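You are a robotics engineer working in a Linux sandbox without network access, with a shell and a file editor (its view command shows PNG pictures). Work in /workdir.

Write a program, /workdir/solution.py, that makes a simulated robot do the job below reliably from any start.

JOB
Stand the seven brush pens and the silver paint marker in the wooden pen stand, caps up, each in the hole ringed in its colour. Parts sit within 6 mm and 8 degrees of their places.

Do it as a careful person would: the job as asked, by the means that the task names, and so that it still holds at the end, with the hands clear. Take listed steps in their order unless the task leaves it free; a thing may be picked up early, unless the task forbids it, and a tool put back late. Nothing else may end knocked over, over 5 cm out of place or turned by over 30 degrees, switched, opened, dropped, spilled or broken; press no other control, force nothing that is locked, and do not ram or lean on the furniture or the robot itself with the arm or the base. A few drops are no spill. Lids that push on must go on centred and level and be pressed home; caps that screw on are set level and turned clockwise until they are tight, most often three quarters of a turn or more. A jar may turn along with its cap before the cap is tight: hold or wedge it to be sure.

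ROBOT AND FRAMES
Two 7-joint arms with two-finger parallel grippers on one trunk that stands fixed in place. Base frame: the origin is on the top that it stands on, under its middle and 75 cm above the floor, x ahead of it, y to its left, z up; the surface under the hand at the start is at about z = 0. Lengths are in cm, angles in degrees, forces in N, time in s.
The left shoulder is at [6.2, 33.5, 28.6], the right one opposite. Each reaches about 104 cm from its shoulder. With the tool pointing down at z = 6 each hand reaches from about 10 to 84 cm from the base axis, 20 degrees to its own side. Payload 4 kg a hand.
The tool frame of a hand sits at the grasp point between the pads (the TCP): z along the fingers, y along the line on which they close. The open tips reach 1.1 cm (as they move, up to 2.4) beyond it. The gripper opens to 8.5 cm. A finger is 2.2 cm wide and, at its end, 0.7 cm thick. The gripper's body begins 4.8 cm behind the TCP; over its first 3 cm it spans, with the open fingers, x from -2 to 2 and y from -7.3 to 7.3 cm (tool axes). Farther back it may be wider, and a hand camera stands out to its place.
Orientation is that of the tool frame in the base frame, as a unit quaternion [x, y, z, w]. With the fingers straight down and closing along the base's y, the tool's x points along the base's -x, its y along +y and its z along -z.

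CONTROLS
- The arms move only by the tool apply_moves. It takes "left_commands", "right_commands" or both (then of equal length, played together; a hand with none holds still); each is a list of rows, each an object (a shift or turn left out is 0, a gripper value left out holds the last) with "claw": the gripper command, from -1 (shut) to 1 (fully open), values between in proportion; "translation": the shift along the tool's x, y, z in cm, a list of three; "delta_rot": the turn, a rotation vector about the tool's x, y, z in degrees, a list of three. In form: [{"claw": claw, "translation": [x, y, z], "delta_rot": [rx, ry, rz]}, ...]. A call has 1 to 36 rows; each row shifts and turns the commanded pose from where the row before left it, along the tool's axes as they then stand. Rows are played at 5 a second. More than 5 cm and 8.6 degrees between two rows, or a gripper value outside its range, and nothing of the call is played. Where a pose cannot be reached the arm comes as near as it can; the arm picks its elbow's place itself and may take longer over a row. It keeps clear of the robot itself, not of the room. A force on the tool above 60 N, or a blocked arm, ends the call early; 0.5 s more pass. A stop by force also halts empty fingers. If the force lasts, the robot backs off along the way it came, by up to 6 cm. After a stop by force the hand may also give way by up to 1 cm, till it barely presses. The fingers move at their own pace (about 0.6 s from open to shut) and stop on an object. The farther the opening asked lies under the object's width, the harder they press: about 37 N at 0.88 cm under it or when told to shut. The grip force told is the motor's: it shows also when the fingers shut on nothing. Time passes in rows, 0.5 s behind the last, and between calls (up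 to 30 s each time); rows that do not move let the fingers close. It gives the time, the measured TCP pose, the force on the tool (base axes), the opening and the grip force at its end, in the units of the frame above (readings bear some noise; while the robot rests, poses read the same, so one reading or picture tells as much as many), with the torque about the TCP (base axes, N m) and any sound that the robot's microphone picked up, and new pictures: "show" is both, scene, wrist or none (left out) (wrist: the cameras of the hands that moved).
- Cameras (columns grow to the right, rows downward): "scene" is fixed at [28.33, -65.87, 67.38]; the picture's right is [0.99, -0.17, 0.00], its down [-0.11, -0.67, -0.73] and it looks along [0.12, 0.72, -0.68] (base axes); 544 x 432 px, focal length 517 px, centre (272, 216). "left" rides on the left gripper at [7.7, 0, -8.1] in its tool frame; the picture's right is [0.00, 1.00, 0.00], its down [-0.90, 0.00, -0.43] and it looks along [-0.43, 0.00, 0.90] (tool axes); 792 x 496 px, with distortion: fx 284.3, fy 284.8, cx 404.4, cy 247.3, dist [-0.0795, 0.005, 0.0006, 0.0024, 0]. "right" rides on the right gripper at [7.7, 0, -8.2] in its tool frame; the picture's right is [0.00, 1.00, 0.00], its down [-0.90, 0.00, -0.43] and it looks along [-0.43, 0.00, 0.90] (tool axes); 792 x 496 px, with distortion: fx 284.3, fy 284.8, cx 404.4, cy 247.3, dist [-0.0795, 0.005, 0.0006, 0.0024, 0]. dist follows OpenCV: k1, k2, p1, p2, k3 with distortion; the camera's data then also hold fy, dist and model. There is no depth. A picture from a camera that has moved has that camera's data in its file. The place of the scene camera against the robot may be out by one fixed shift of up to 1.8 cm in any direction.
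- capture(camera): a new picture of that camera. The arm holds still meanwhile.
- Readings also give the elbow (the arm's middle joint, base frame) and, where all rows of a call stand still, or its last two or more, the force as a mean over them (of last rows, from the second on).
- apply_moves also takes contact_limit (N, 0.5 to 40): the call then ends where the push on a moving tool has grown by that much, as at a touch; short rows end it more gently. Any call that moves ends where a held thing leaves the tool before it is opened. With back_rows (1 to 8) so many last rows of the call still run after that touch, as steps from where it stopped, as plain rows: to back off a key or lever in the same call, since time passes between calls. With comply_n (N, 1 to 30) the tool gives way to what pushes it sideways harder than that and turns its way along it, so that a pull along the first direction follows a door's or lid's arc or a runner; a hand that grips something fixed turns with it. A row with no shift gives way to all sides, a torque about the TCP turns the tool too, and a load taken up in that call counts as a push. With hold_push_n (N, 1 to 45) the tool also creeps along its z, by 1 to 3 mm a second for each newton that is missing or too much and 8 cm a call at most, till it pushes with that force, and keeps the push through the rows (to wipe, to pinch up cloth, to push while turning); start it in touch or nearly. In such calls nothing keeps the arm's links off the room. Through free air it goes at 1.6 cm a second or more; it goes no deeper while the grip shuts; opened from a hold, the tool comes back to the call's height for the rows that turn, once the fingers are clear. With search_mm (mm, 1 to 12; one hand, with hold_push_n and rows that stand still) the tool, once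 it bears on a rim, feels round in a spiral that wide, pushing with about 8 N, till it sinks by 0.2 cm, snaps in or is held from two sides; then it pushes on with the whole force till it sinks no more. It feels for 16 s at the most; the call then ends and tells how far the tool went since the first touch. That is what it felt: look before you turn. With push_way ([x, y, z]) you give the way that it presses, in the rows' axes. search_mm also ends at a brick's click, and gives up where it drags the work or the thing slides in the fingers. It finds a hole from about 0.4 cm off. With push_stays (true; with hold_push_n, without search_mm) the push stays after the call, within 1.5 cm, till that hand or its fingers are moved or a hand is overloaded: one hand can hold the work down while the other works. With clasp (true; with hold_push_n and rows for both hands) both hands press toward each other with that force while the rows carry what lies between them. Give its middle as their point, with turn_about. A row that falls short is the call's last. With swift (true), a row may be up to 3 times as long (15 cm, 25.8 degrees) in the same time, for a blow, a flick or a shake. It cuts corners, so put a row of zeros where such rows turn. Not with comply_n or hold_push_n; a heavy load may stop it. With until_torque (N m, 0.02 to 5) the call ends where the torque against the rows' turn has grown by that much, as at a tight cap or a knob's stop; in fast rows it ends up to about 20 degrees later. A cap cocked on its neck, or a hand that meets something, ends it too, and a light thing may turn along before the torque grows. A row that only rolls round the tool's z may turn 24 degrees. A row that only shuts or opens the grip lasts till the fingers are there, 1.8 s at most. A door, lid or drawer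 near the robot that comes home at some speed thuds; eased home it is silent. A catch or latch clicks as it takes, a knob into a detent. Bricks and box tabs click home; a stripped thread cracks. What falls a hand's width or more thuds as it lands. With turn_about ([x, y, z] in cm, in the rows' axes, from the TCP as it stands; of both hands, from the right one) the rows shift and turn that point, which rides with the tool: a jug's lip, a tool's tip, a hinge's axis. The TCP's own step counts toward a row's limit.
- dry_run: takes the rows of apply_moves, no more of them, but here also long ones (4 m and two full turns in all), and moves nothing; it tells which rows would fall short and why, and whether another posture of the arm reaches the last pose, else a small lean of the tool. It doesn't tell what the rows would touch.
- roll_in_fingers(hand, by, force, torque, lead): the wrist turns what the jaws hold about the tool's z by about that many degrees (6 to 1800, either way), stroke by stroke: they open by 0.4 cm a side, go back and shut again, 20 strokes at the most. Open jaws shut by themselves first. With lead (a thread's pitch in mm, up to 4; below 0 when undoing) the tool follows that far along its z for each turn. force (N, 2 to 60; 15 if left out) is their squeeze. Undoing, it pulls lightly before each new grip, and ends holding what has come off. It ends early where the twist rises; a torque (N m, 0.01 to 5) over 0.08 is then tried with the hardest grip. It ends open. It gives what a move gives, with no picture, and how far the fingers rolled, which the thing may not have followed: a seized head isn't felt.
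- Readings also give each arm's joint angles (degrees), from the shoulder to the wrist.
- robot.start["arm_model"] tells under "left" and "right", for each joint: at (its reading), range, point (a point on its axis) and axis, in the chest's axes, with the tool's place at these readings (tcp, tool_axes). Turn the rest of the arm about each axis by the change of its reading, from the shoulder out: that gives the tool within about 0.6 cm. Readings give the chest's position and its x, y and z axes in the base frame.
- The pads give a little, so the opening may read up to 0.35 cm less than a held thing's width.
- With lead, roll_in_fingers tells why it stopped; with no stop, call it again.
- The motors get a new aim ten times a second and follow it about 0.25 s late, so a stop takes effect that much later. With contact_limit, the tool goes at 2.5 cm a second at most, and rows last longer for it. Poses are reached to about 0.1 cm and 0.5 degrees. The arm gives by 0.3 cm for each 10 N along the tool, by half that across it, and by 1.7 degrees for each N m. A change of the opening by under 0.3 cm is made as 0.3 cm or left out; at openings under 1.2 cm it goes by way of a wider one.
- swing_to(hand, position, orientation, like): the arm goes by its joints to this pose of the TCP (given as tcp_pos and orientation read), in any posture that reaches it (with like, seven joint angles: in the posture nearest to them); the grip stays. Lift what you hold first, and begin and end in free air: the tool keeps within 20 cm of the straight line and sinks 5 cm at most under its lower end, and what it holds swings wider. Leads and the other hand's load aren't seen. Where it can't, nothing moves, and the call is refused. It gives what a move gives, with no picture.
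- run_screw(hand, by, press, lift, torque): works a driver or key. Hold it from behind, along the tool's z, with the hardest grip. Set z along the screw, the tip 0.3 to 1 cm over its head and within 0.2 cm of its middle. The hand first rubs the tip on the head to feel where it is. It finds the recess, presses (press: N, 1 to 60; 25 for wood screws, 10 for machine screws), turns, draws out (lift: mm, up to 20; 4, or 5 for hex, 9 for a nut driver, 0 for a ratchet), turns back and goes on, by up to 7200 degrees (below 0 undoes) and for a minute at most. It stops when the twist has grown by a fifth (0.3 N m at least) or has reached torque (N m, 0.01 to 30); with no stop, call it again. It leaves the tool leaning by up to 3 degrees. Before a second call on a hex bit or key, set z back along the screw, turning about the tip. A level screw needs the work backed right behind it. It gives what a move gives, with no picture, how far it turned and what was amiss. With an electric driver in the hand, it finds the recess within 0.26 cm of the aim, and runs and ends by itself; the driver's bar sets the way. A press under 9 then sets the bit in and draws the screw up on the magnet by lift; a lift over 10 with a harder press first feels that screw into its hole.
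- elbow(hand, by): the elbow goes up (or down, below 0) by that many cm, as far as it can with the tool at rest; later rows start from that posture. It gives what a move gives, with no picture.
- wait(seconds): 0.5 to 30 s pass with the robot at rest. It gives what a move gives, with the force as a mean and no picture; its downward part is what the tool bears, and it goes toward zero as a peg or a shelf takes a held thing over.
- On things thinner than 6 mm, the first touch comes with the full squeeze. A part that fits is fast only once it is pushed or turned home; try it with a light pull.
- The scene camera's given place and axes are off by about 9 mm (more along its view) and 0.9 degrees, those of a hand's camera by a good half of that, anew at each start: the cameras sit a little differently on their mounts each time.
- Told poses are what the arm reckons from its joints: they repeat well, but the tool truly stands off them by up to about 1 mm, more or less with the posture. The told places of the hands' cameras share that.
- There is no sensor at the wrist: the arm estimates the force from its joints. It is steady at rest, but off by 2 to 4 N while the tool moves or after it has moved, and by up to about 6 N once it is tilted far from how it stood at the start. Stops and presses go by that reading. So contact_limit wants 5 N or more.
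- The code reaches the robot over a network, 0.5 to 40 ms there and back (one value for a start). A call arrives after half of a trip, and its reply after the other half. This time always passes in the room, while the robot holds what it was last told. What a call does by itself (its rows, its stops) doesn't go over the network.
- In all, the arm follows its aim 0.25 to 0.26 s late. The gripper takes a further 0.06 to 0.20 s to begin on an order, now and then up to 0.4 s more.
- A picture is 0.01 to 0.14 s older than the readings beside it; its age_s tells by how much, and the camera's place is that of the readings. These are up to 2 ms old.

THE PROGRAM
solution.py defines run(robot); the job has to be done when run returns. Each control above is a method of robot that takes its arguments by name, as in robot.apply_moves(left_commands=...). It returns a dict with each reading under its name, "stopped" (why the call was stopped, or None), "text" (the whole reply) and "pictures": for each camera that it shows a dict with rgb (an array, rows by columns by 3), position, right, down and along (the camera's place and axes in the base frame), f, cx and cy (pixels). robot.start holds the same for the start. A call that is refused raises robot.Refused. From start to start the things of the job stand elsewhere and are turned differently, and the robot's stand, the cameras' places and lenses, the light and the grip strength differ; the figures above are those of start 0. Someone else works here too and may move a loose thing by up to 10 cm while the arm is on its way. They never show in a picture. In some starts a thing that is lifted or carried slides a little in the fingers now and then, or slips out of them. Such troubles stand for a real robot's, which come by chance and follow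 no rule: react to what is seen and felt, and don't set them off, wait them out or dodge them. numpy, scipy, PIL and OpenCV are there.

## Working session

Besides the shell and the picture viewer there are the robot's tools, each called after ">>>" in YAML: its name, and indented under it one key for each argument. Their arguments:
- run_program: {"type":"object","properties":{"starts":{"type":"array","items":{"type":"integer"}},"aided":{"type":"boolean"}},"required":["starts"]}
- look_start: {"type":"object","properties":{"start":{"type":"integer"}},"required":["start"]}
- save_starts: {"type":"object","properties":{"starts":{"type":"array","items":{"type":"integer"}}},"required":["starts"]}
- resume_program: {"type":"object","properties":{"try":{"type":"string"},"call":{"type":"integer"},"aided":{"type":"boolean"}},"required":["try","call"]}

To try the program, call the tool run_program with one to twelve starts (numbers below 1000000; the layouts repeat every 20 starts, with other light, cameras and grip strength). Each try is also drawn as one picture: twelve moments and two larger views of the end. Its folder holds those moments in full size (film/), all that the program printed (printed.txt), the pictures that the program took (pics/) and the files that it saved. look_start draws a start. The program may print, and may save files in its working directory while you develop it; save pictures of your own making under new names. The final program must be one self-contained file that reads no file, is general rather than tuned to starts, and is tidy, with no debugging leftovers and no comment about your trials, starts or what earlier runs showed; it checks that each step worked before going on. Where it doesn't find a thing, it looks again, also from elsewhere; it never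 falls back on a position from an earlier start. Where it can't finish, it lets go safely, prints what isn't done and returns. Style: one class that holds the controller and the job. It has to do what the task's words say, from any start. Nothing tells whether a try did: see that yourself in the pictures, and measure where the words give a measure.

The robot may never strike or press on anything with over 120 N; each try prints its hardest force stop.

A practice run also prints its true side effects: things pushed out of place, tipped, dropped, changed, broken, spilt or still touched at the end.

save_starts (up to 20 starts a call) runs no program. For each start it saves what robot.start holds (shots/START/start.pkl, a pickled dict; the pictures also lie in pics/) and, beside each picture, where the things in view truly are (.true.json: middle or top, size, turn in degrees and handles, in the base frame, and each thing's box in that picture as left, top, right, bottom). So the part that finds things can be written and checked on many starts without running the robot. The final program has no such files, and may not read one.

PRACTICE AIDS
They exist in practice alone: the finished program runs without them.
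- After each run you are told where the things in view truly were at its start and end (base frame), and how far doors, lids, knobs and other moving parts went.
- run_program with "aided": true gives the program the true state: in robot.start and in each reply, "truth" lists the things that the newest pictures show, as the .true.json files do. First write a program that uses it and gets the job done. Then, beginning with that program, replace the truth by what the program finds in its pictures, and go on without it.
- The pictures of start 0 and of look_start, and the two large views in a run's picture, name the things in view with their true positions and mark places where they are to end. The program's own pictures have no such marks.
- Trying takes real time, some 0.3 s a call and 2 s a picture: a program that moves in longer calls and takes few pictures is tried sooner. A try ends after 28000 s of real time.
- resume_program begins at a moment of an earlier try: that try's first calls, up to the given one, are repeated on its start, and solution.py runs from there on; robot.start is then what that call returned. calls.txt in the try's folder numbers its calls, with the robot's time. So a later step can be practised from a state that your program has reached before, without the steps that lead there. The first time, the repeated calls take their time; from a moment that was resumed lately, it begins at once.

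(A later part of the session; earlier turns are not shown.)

>>> run_program:
  starts: [434,451,453,444,446,449]
  aided: true

```text
start 434: the program ran to its end; ended at 492 s after 254 calls; force stops 0; side effects: none; picture: runs/022_start434/film.png
truly, at the start (base frame, cm): sky blue brush pen middle [28.8, 25.3, 0.6], turned -118.0 degrees; paint marker middle [29.6, 18.2, 0.6], turned -112.0 degrees; red brush pen middle [25.8, 15.6, 0.6], turned -99.0 degrees; orange brush pen middle [37.5, 5.0, 0.6], turned 161.0 degrees; lime brush pen middle [34.9, 7.7, 0.6], turned 175.0 degrees; yellow brush pen middle [38.1, -19.6, 0.6], turned -86.0 degrees; navy brush pen middle [28.8, -10.1, 0.6], turned -66.0 degrees; pink brush pen middle [27.4, -12.9, 0.6], turned -69.0 degrees; dial middle [44.0, 45.0, 4.8], turned to 0.0 degrees (shut 0.0, open 355.0); orange pen cap middle [35.9, 0.1, 0.7], turned 161.0 degrees; navy pen cap middle [33.5, -7.9, 0.7], turned -66.0 degrees; pen pot middle [50.0, 32.0, 4.9], turned -90.0 degrees; lime pen cap middle [34.6, 2.6, 0.6], turned 175.0 degrees; pink pen cap middle [32.2, -11.2, 0.7], turned -69.0 degrees; kitchen timer middle [44.0, 45.0, 1.7], turned -80.0 degrees; desk lamp plug middle [66.3, 47.0, 13.0], turned -90.0 degrees
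truly, at the end (base frame, cm): sky blue brush pen middle [44.9, 20.0, 7.1], turned -74.0 degrees; paint marker middle [45.0, 16.0, 6.9], turned 58.0 degrees; red brush pen middle [45.0, 11.9, 7.1], turned -89.0 degrees; orange brush pen middle [45.0, 8.0, 7.1], turned -103.0 degrees; lime brush pen middle [45.0, 3.7, 7.1], turned -104.0 degrees; yellow brush pen middle [45.0, 0.0, 7.1], turned -59.0 degrees; navy brush pen middle [45.3, -3.7, 7.1], turned 157.0 degrees; pink brush pen middle [45.0, -8.3, 7.1], turned 6.0 degrees; yellow pen cap middle [44.9, 0.0, 12.3], turned -59.0 degrees; lime pen cap middle [44.9, 3.6, 12.3], turned -104.0 degrees; navy pen cap middle [45.7, -3.4, 12.2], turned 157.0 degrees; orange pen cap middle [45.0, 8.1, 12.3], turned -103.0 degrees; pink pen cap middle [45.1, -8.6, 12.2], turned 6.0 degrees; red pen cap middle [45.0, 11.9, 12.3], turned -89.0 degrees; paint marker cap middle [44.9, 15.9, 12.6], turned 58.0 degrees; sky blue pen cap middle [44.9, 20.1, 12.3], turned -74.0 degrees
truly, parts that move: dial turns from 0 (shut) to 355 (open) degrees: 0 at the start, 0 to 0 on the way, 0 at the end
Trouble: let go on purpose.
Trouble: the navy pen isn't where it was.
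Trouble: the pink pen isn't where it was.
Trouble: the navy pen slipped out of the fingers.
All eight pens stand in their holes.
 489.4

start 451: the program ran to its end; ended at 526 s after 261 calls; force stops 0; side effects: none; picture: runs/022_start451/film.png
truly, at the start (base frame, cm): sky blue brush pen middle [36.2, 32.6, 0.6], turned -122.0 degrees; paint marker middle [34.6, 23.2, 0.6], turned -112.0 degrees; red brush pen middle [30.8, 20.6, 0.6], turned -99.0 degrees; orange brush pen middle [42.5, 7.9, 0.6], turned 171.0 degrees; lime brush pen middle [39.9, 12.7, 0.6], turned 175.0 degrees; yellow brush pen middle [31.9, -2.2, 0.6], turned -73.0 degrees; navy brush pen middle [33.8, -5.1, 0.6], turned -66.0 degrees; pink brush pen middle [33.1, -13.3, 0.6], turned -55.0 degrees; dial middle [49.0, 50.0, 4.8], turned to 0.0 degrees (shut 0.0, open 355.0); pen pot middle [55.0, 37.0, 4.9], turned -90.0 degrees; kitchen timer middle [49.0, 50.0, 1.7], turned -80.0 degrees; sky blue pen cap middle [40.6, 29.9, 0.6], turned -122.0 degrees; yellow pen cap middle [36.8, -0.7, 0.7], turned -73.0 degrees; navy pen cap middle [38.5, -2.9, 0.7], turned -66.0 degrees; orange pen cap middle [41.7, 2.8, 0.7], turned 171.0 degrees; desk lamp plug middle [71.3, 52.0, 13.0], turned -90.0 degrees
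truly, at the end (base frame, cm): sky blue brush pen middle [50.0, 25.0, 7.1], turned -76.0 degrees; paint marker middle [50.1, 21.0, 6.9], turned -76.0 degrees; red brush pen middle [50.1, 17.1, 7.1], turned 0.0 degrees; orange brush pen middle [50.4, 13.1, 7.1], turned -97.0 degrees; lime brush pen middle [50.0, 9.0, 7.1], turned -90.0 degrees; yellow brush pen middle [50.0, 5.0, 7.1], turned -67.0 degrees; navy brush pen middle [50.0, 0.7, 7.1], turned -59.0 degrees; pink brush pen middle [49.9, -3.0, 7.1], turned -60.0 degrees; yellow pen cap middle [50.0, 5.0, 12.3], turned -67.0 degrees; lime pen cap middle [50.0, 9.1, 12.3], turned -90.0 degrees; navy pen cap middle [49.9, 0.5, 12.3], turned -59.0 degrees; pink pen cap middle [49.9, -3.1, 12.3], turned -60.0 degrees; orange pen cap middle [50.8, 13.4, 12.2], turned -97.0 degrees; red pen cap middle [50.4, 17.1, 12.3], turned 0.0 degrees; paint marker cap middle [50.1, 21.1, 12.6], turned -76.0 degrees; sky blue pen cap middle [50.0, 25.1, 12.3], turned -76.0 degrees
truly, parts that move: dial turns from 0 (shut) to 355 (open) degrees: 0 at the start, 0 to 0 on the way, 0 at the end
Trouble: let go on purpose.
Trouble: let go on purpose.
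All eight pens stand in their holes.
 523.5

start 453: the program ran to its end; ended at 517 s after 248 calls; force stops 0; side effects: none; picture: runs/022_start453/film.png
truly, at the start (base frame, cm): sky blue brush pen middle [37.0, 28.1, 0.6], turned -89.0 degrees; paint marker middle [29.6, 18.2, 0.6], turned -112.0 degrees; red brush pen middle [22.8, 16.5, 0.6], turned -100.0 degrees; orange brush pen middle [37.1, 4.5, 0.6], turned 164.0 degrees; lime brush pen middle [34.9, 7.7, 0.6], turned 175.0 degrees; yellow brush pen middle [26.9, -7.2, 0.6], turned -73.0 degrees; navy brush pen middle [28.8, -10.1, 0.6], turned -66.0 degrees; pink brush pen middle [25.4, -13.4, 0.6], turned -75.0 degrees; desk lamp plug middle [66.3, 47.0, 13.0], turned -90.0 degrees; pen pot middle [50.0, 32.0, 4.9], turned -90.0 degrees; dial middle [44.0, 45.0, 4.8], turned to 0.0 degrees (shut 0.0, open 355.0); orange pen cap middle [35.8, -0.4, 0.7], turned 164.0 degrees; lime pen cap middle [34.6, 2.6, 0.6], turned 175.0 degrees; yellow pen cap middle [31.8, -5.7, 0.7], turned -73.0 degrees; navy pen cap middle [33.5, -7.9, 0.7], turned -66.0 degrees; pink pen cap middle [30.4, -12.1, 0.7], turned -75.0 degrees
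truly, at the end (base frame, cm): sky blue brush pen middle [44.8, 20.1, 7.1], turned -70.0 degrees; paint marker middle [45.0, 16.0, 6.9], turned -92.0 degrees; red brush pen middle [44.9, 12.0, 7.1], turned -89.0 degrees; orange brush pen middle [45.0, 8.1, 7.1], turned -104.0 degrees; lime brush pen middle [44.9, 4.1, 7.1], turned -104.0 degrees; yellow brush pen middle [44.9, 0.0, 7.1], turned -50.0 degrees; navy brush pen middle [44.9, -4.0, 7.1], turned -74.0 degrees; pink brush pen middle [44.9, -8.0, 7.1], turned -74.0 degrees; yellow pen cap middle [44.8, 0.0, 12.3], turned -50.0 degrees; lime pen cap middle [44.9, 4.2, 12.3], turned -104.0 degrees; navy pen cap middle [44.9, -4.0, 12.3], turned -74.0 degrees; orange pen cap middle [45.0, 8.2, 12.3], turned -104.0 degrees; pink pen cap middle [44.9, -8.1, 12.3], turned -74.0 degrees; red pen cap middle [45.0, 11.9, 12.3], turned -89.0 degrees; paint marker cap middle [45.0, 16.1, 12.6], turned -92.0 degrees; sky blue pen cap middle [44.6, 20.2, 12.3], turned -70.0 degrees
truly, parts that move: dial turns from 0 (shut) to 355 (open) degrees: 0 at the start, 0 to 0 on the way, 0 at the end
Trouble: the sky blue pen is out of reach.
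Trouble: let go on purpose.
All eight pens stand in their holes.
 514.3

start 444: the program ran to its end; ended at 648 s after 300 calls; force stops 0; side effects: none; picture: runs/022_start444/film.png
truly, at the start (base frame, cm): sky blue brush pen middle [28.8, 6.1, 0.6], turned -115.0 degrees; paint marker middle [31.4, 10.8, 0.6], turned -132.0 degrees; red brush pen middle [25.8, 0.6, 0.6], turned -99.0 degrees; orange brush pen middle [37.1, -10.5, 0.6], turned 164.0 degrees; lime brush pen middle [34.9, -7.3, 0.6], turned 175.0 degrees; yellow brush pen middle [38.2, -32.6, 0.6], turned -83.0 degrees; navy brush pen middle [28.8, -25.1, 0.6], turned -66.0 degrees; pink brush pen middle [28.5, -27.6, 0.6], turned -66.0 degrees; yellow pen cap middle [43.3, -31.9, 0.7], turned -83.0 degrees; dish of blue paint middle [55.0, -23.0, 1.5], turned -90.0 degrees; dish of yellow paint middle [54.0, -35.5, 1.5], turned -90.0 degrees; pink pen cap middle [33.2, -25.5, 0.7], turned -66.0 degrees; navy pen cap middle [33.5, -22.9, 0.7], turned -66.0 degrees; orange pen cap middle [35.8, -15.4, 0.7], turned 164.0 degrees; rinsing glass middle [52.0, -49.0, 4.6], turned -90.0 degrees; lime pen cap middle [34.6, -12.4, 0.6], turned 175.0 degrees
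truly, at the end (base frame, cm): sky blue brush pen middle [45.0, 5.3, 7.1], turned -103.0 degrees; paint marker middle [45.0, 1.0, 6.9], turned 179.0 degrees; red brush pen middle [45.0, -3.0, 7.1], turned -119.0 degrees; orange brush pen middle [44.8, -7.2, 7.1], turned -74.0 degrees; lime brush pen middle [44.7, -10.9, 7.1], turned -56.0 degrees; yellow brush pen middle [45.0, -15.0, 7.1], turned 29.0 degrees; navy brush pen middle [44.9, -18.9, 7.1], turned -104.0 degrees; pink brush pen middle [44.7, -23.0, 7.1], turned -45.0 degrees; orange pen cap middle [44.5, -7.4, 12.3], turned -74.0 degrees; red pen cap middle [45.0, -3.1, 12.3], turned -119.0 degrees; paint marker cap middle [45.1, 1.0, 12.6], turned 179.0 degrees; lime pen cap middle [44.5, -10.8, 12.3], turned -56.0 degrees; sky blue pen cap middle [45.1, 5.6, 12.2], turned -103.0 degrees; yellow pen cap middle [45.0, -15.1, 12.3], turned 29.0 degrees; navy pen cap middle [44.9, -18.7, 12.3], turned -104.0 degrees; pink pen cap middle [44.5, -23.0, 12.3], turned -45.0 degrees
truly, parts that move: dial turns from 0 (shut) to 355 (open) degrees: 0 at the start, 0 to 0 on the way, 0 at the end
Trouble: let go on purpose.
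Trouble: the silver pen doesn't sit in the fingers as it should.
Trouble: let go on purpose.
Trouble: the pink pen isn't where it was.
All eight pens stand in their holes.
 645.4

start 446: the program ran to its end; ended at 509 s after 226 calls; force stops 0; side effects: none; picture: runs/022_start446/film.png
truly, at the start (base frame, cm): sky blue brush pen middle [28.8, 6.1, 0.6], turned -115.0 degrees; paint marker middle [29.6, 3.2, 0.6], turned -112.0 degrees; red brush pen middle [25.8, 0.6, 0.6], turned -99.0 degrees; orange brush pen middle [37.1, -10.5, 0.6], turned 164.0 degrees; lime brush pen middle [34.9, -7.3, 0.6], turned 175.0 degrees; yellow brush pen middle [26.9, -22.2, 0.6], turned -73.0 degrees; navy brush pen middle [35.4, -31.1, 0.6], turned -43.0 degrees; pink brush pen middle [23.5, -28.9, 0.6], turned -89.0 degrees; pen pot middle [50.0, 17.0, 4.9], turned -90.0 degrees; navy pen cap middle [38.9, -27.3, 0.7], turned -43.0 degrees; dish of blue paint middle [55.0, -23.0, 1.5], turned -90.0 degrees; desk lamp plug middle [66.3, 32.0, 13.0], turned -90.0 degrees; dish of yellow paint middle [54.0, -35.5, 1.5], turned -90.0 degrees; dial middle [44.0, 30.0, 4.8], turned to 0.0 degrees (shut 0.0, open 355.0); yellow pen cap middle [31.8, -20.7, 0.7], turned -73.0 degrees; orange pen cap middle [35.8, -15.4, 0.7], turned 164.0 degrees
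truly, at the end (base frame, cm): sky blue brush pen middle [45.0, 5.0, 7.1], turned -102.0 degrees; paint marker middle [45.0, 1.0, 6.9], turned -121.0 degrees; red brush pen middle [45.0, -3.0, 7.1], turned -120.0 degrees; orange brush pen middle [44.9, -7.2, 7.1], turned -74.0 degrees; lime brush pen middle [45.1, -11.3, 7.1], turned -89.0 degrees; yellow brush pen middle [44.7, -15.2, 7.1], turned -88.0 degrees; navy brush pen middle [44.7, -18.7, 7.1], turned -53.0 degrees; pink brush pen middle [45.0, -22.9, 7.1], turned -104.0 degrees; red pen cap middle [44.9, -3.0, 12.3], turned -120.0 degrees; orange pen cap middle [44.8, -7.4, 12.3], turned -74.0 degrees; paint marker cap middle [45.0, 1.0, 12.6], turned -121.0 degrees; lime pen cap middle [45.3, -11.4, 12.3], turned -89.0 degrees; sky blue pen cap middle [45.1, 5.1, 12.3], turned -102.0 degrees; yellow pen cap middle [44.4, -15.3, 12.2], turned -88.0 degrees; navy pen cap middle [44.3, -18.4, 12.2], turned -53.0 degrees; pink pen cap middle [45.0, -23.0, 12.3], turned -104.0 degrees
truly, parts that move: dial turns from 0 (shut) to 355 (open) degrees: 0 at the start, 0 to 0 on the way, 0 at the end
Trouble: the navy pen doesn't sit in the fingers as it should.
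Trouble: the left arm was stopped: stopped (left hand): the held thing left the tool; the commanded pose is now the measured one.
All eight pens stand in their holes.
 506.5

start 449: the program ran to its end; ended at 552 s after 255 calls; force stops 0; side effects: none; picture: runs/022_start449/film.png
truly, at the start (base frame, cm): sky blue brush pen middle [33.0, 17.7, 0.6], turned -104.0 degrees; paint marker middle [29.6, 8.2, 0.6], turned -112.0 degrees; red brush pen middle [25.7, 5.5, 0.6], turned -100.0 degrees; orange brush pen middle [37.1, -5.5, 0.6], turned 164.0 degrees; lime brush pen middle [34.9, -2.3, 0.6], turned 175.0 degrees; yellow brush pen middle [26.9, -17.2, 0.6], turned -73.0 degrees; navy brush pen middle [28.8, -20.1, 0.6], turned -66.0 degrees; pink brush pen middle [29.2, -28.7, 0.6], turned -52.0 degrees; pen pot middle [50.0, 22.0, 4.9], turned -90.0 degrees; sky blue pen cap middle [38.0, 16.5, 0.6], turned -104.0 degrees; dial middle [44.0, 35.0, 4.8], turned to 0.0 degrees (shut 0.0, open 355.0); paint marker cap middle [34.9, 6.1, 0.6], turned -112.0 degrees; kitchen timer middle [44.0, 35.0, 1.7], turned -80.0 degrees; red pen cap middle [30.7, 4.5, 0.6], turned -100.0 degrees; desk lamp plug middle [66.3, 37.0, 13.0], turned -90.0 degrees; ruler middle [32.5, 39.0, 0.2], turned -93.0 degrees
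truly, at the end (base frame, cm): sky blue brush pen middle [45.0, 10.0, 7.1], turned -104.0 degrees; paint marker middle [45.0, 6.0, 6.9], turned -105.0 degrees; red brush pen middle [44.8, 2.0, 7.1], turned -119.0 degrees; orange brush pen middle [44.7, -2.0, 7.1], turned -62.0 degrees; lime brush pen middle [45.0, -6.0, 7.1], turned -119.0 degrees; yellow brush pen middle [45.0, -10.0, 7.1], turned -74.0 degrees; navy brush pen middle [44.8, -14.1, 7.1], turned -89.0 degrees; pink brush pen middle [44.9, -18.0, 7.1], turned -90.0 degrees; red pen cap middle [44.5, 1.9, 12.3], turned -119.0 degrees; orange pen cap middle [44.4, -2.0, 12.3], turned -62.0 degrees; paint marker cap middle [45.0, 6.1, 12.6], turned -105.0 degrees; lime pen cap middle [45.1, -5.9, 12.3], turned -119.0 degrees; sky blue pen cap middle [45.0, 10.1, 12.3], turned -104.0 degrees; yellow pen cap middle [44.9, -9.9, 12.3], turned -74.0 degrees; navy pen cap middle [44.6, -14.2, 12.3], turned -89.0 degrees; pink pen cap middle [44.9, -18.0, 12.3], turned -90.0 degrees
truly, parts that move: dial turns from 0 (shut) to 355 (open) degrees: 0 at the start, 0 to 0 on the way, 0 at the end
Trouble: let go on purpose.
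All eight pens stand in their holes.
 549.2
```

```bash
cd /workdir; for s in 446 444; do echo == $s; grep -v "stands v" runs/022_start$s/log.txt | grep -n -B6 -A8 "doesn't sit" | cut -c1-200; done; grep -h "DROP\|{[0-9]" runs/022_*/log.txt
```

```text
== 446
9-  94.2     stop short by [ 0.06 -0.01  1.54] F [-0.3, 0.0, 0.9] w 1.29 stopped in row 4 (left hand): the force on the tool changed 
10-  95.6     stop short by [-0.02  0.02  6.73] F [0.5, 0.8, 1.4] w 1.29 stopped in row 4 (left hand): the force on the tool changed 
11-  96.3     gauge v 14 q 0.49 tail shift [-0.05  0.01  1.33] tilt 0.2 err [ 0.19 -0.03  7.23] 3
12-  97.7     stop short by [ 0.02 -0.03  2.91] F [0.1, 0.7, 1.7] w 1.29 stopped in row 4 (left hand): the force on the tool changed 
13-  99.0     stop short by [0.05 0.   8.12] F [0.9, 0.4, 2.0] w 1.29 stopped in row 4 (left hand): the force on the tool changed 
14- 100.0     gauge v 15 q 0.25 tail shift [-0.03  0.02  1.38] tilt 0.0 err [ 0.33 -0.12  7.28] 2
15:Trouble: the navy pen doesn't sit in the fingers as it should.
16-Trouble: the left arm was stopped: stopped (left hand): the held thing left the tool; the commanded pose is now the measured one.
17- 103.6     let go, tail at [ 40.59 -11.86   7.13]
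18- 116.0 PEN yellow
19- 116.0   pick left lean 25 grasp 8.2 cost 191 [ 27.43 -22.04   0.58  17.83   0.  ]
20- 124.9     pick v 18 yellow score 0.85 moved [-0.06  0.06  0.   -0.75  0.  ] err [-0.01  0.07 -0.02] truth ([26.9, -22.2, 0.6], 17.0, 90)
21- 141.2     gauge v 19 q 0.93 tail shift [-0.06  0.    0.08] tilt -0.1 err [-0.08  0.02  0.01] 1
22- 145.7 DROP hole at [ 42.94 -14.99  10.82]
23- 166.2     let go, tail at [ 45.47 -15.3    2.68]
== 444
11-  93.7   find again silver
12- 101.9     measure_pen v 18 silver score 0.43 moved [ 0.12  0.02  0.   -0.16  0.  ] err [-0.45 -0.01 -1.02] truth ([35.7, -6.5, 1.6], -20.0, 91)
13- 101.9     measure_pen v 18 silver score 0.69 moved [ 0.25 -0.08 -0.02  0.27 -0.02] err [-0.2   0.03 -0.1 ] truth ([35.7, -6.5, 1.6], -20.0, 91)
14- 101.9   pick right lean 25 grasp 7.4 cost 407 [ 35.87  -6.62   1.46 -21.45  -5.26]
15- 106.4     pick v 19 silver score 0.72 moved [-0.28  0.07  0.    0.59  0.  ] err [-0.49  0.09 -0.1 ] truth ([35.7, -6.5, 1.6], -20.0, 91)
16- 123.2     gauge v 20 q 0.57 tail shift [ 0.07 -0.04  0.05] tilt -1.2 err [ 0.12 -0.06 -0.46] 5
17:Trouble: the silver pen doesn't sit in the fingers as it should.
18- 133.8     let go, tail at [26.75 15.12  0.7 ]
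19- 136.0 PEN yellow
20- 136.0   pick right lean 25 grasp 8.2 cost 288 [ 38.85 -32.61   0.58   2.44   0.  ]
21- 141.7     pick v 21 yellow score 0.75 moved [-0.16  0.05  0.    4.54  0.  ] err [-0.   -0.02 -0.02] truth ([38.2, -32.6, 0.6], 7.0, 90)
22- 152.4 DROP mid at [ 33.1  -32.18   7.93]
23-Trouble: let go on purpose.
24- 155.9     let go, tail at [ 24.99 -33.59   5.87]
25- 167.6 PEN yellow
  60.0 {8: 'hover', 1: 'mid'}
  82.1 DROP mid at [30.7  -6.5  14.58]
 415.8 DROP hover at [42.76 -4.5  14.68]
  59.4 {1: 'late', 2: 'mid'}
  79.8 DROP late at [38.13 -2.29 13.99]
 152.4 DROP mid at [ 33.1  -32.18   7.93]
  60.6 {1: 'hover', 2: 'hole'}
  89.3 DROP hover at [ 42.97 -18.35  14.71]
 145.7 DROP hole at [ 42.94 -14.99  10.82]
  59.9 {6: 'hole', 2: 'late'}
 133.5 DROP late at [39.52  5.31 15.29]
 436.1 DROP hole at [42.81 -2.6  11.04]
  66.2 {6: 'late', 7: 'mid'}
 341.7 DROP late at [43.47  5.29 14.71]
 420.4 DROP mid at [30.74  1.46  7.98]
  69.7 {2: 'mid', 3: 'hole'}
  92.2 DROP mid at [25.95  0.19 12.73]
 191.9 DROP hole at [43.04 -1.09 11.05]
```

```bash
cd /workdir; cp dev/core.py dev/core_final.py; cp dev/core.py solution.py; python3 -c "import solution; print('ok')"; grep -n "open(\|pickle\|truth\|imwrite\|^class\|^def \|^import\|^from\|print(" solution.py; awk 'length>120{print "long: "FNR}' solution.py; wc -l solution.py; ls runs | tail -8
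```

```text
ok
2:from itertools import islice, product
3:from types import SimpleNamespace
5:import cv2
6:import numpy as np
7:from scipy import ndimage
8:from scipy.optimize import least_squares, linear_sum_assignment
9:from scipy.spatial.transform import Rotation
10:from scipy.special import expit
64:class PenStandJob:
1021:            print(f"Trouble: {trouble}.")
1076:        print(f"Not done, not in the stand: {missing}." if missing else "All eight pens stand in their holes.")
1079:def run(robot):
1080 solution.py
021_start439
022_start434
022_start444
022_start446
022_start449
022_start451
022_start453
x003
```

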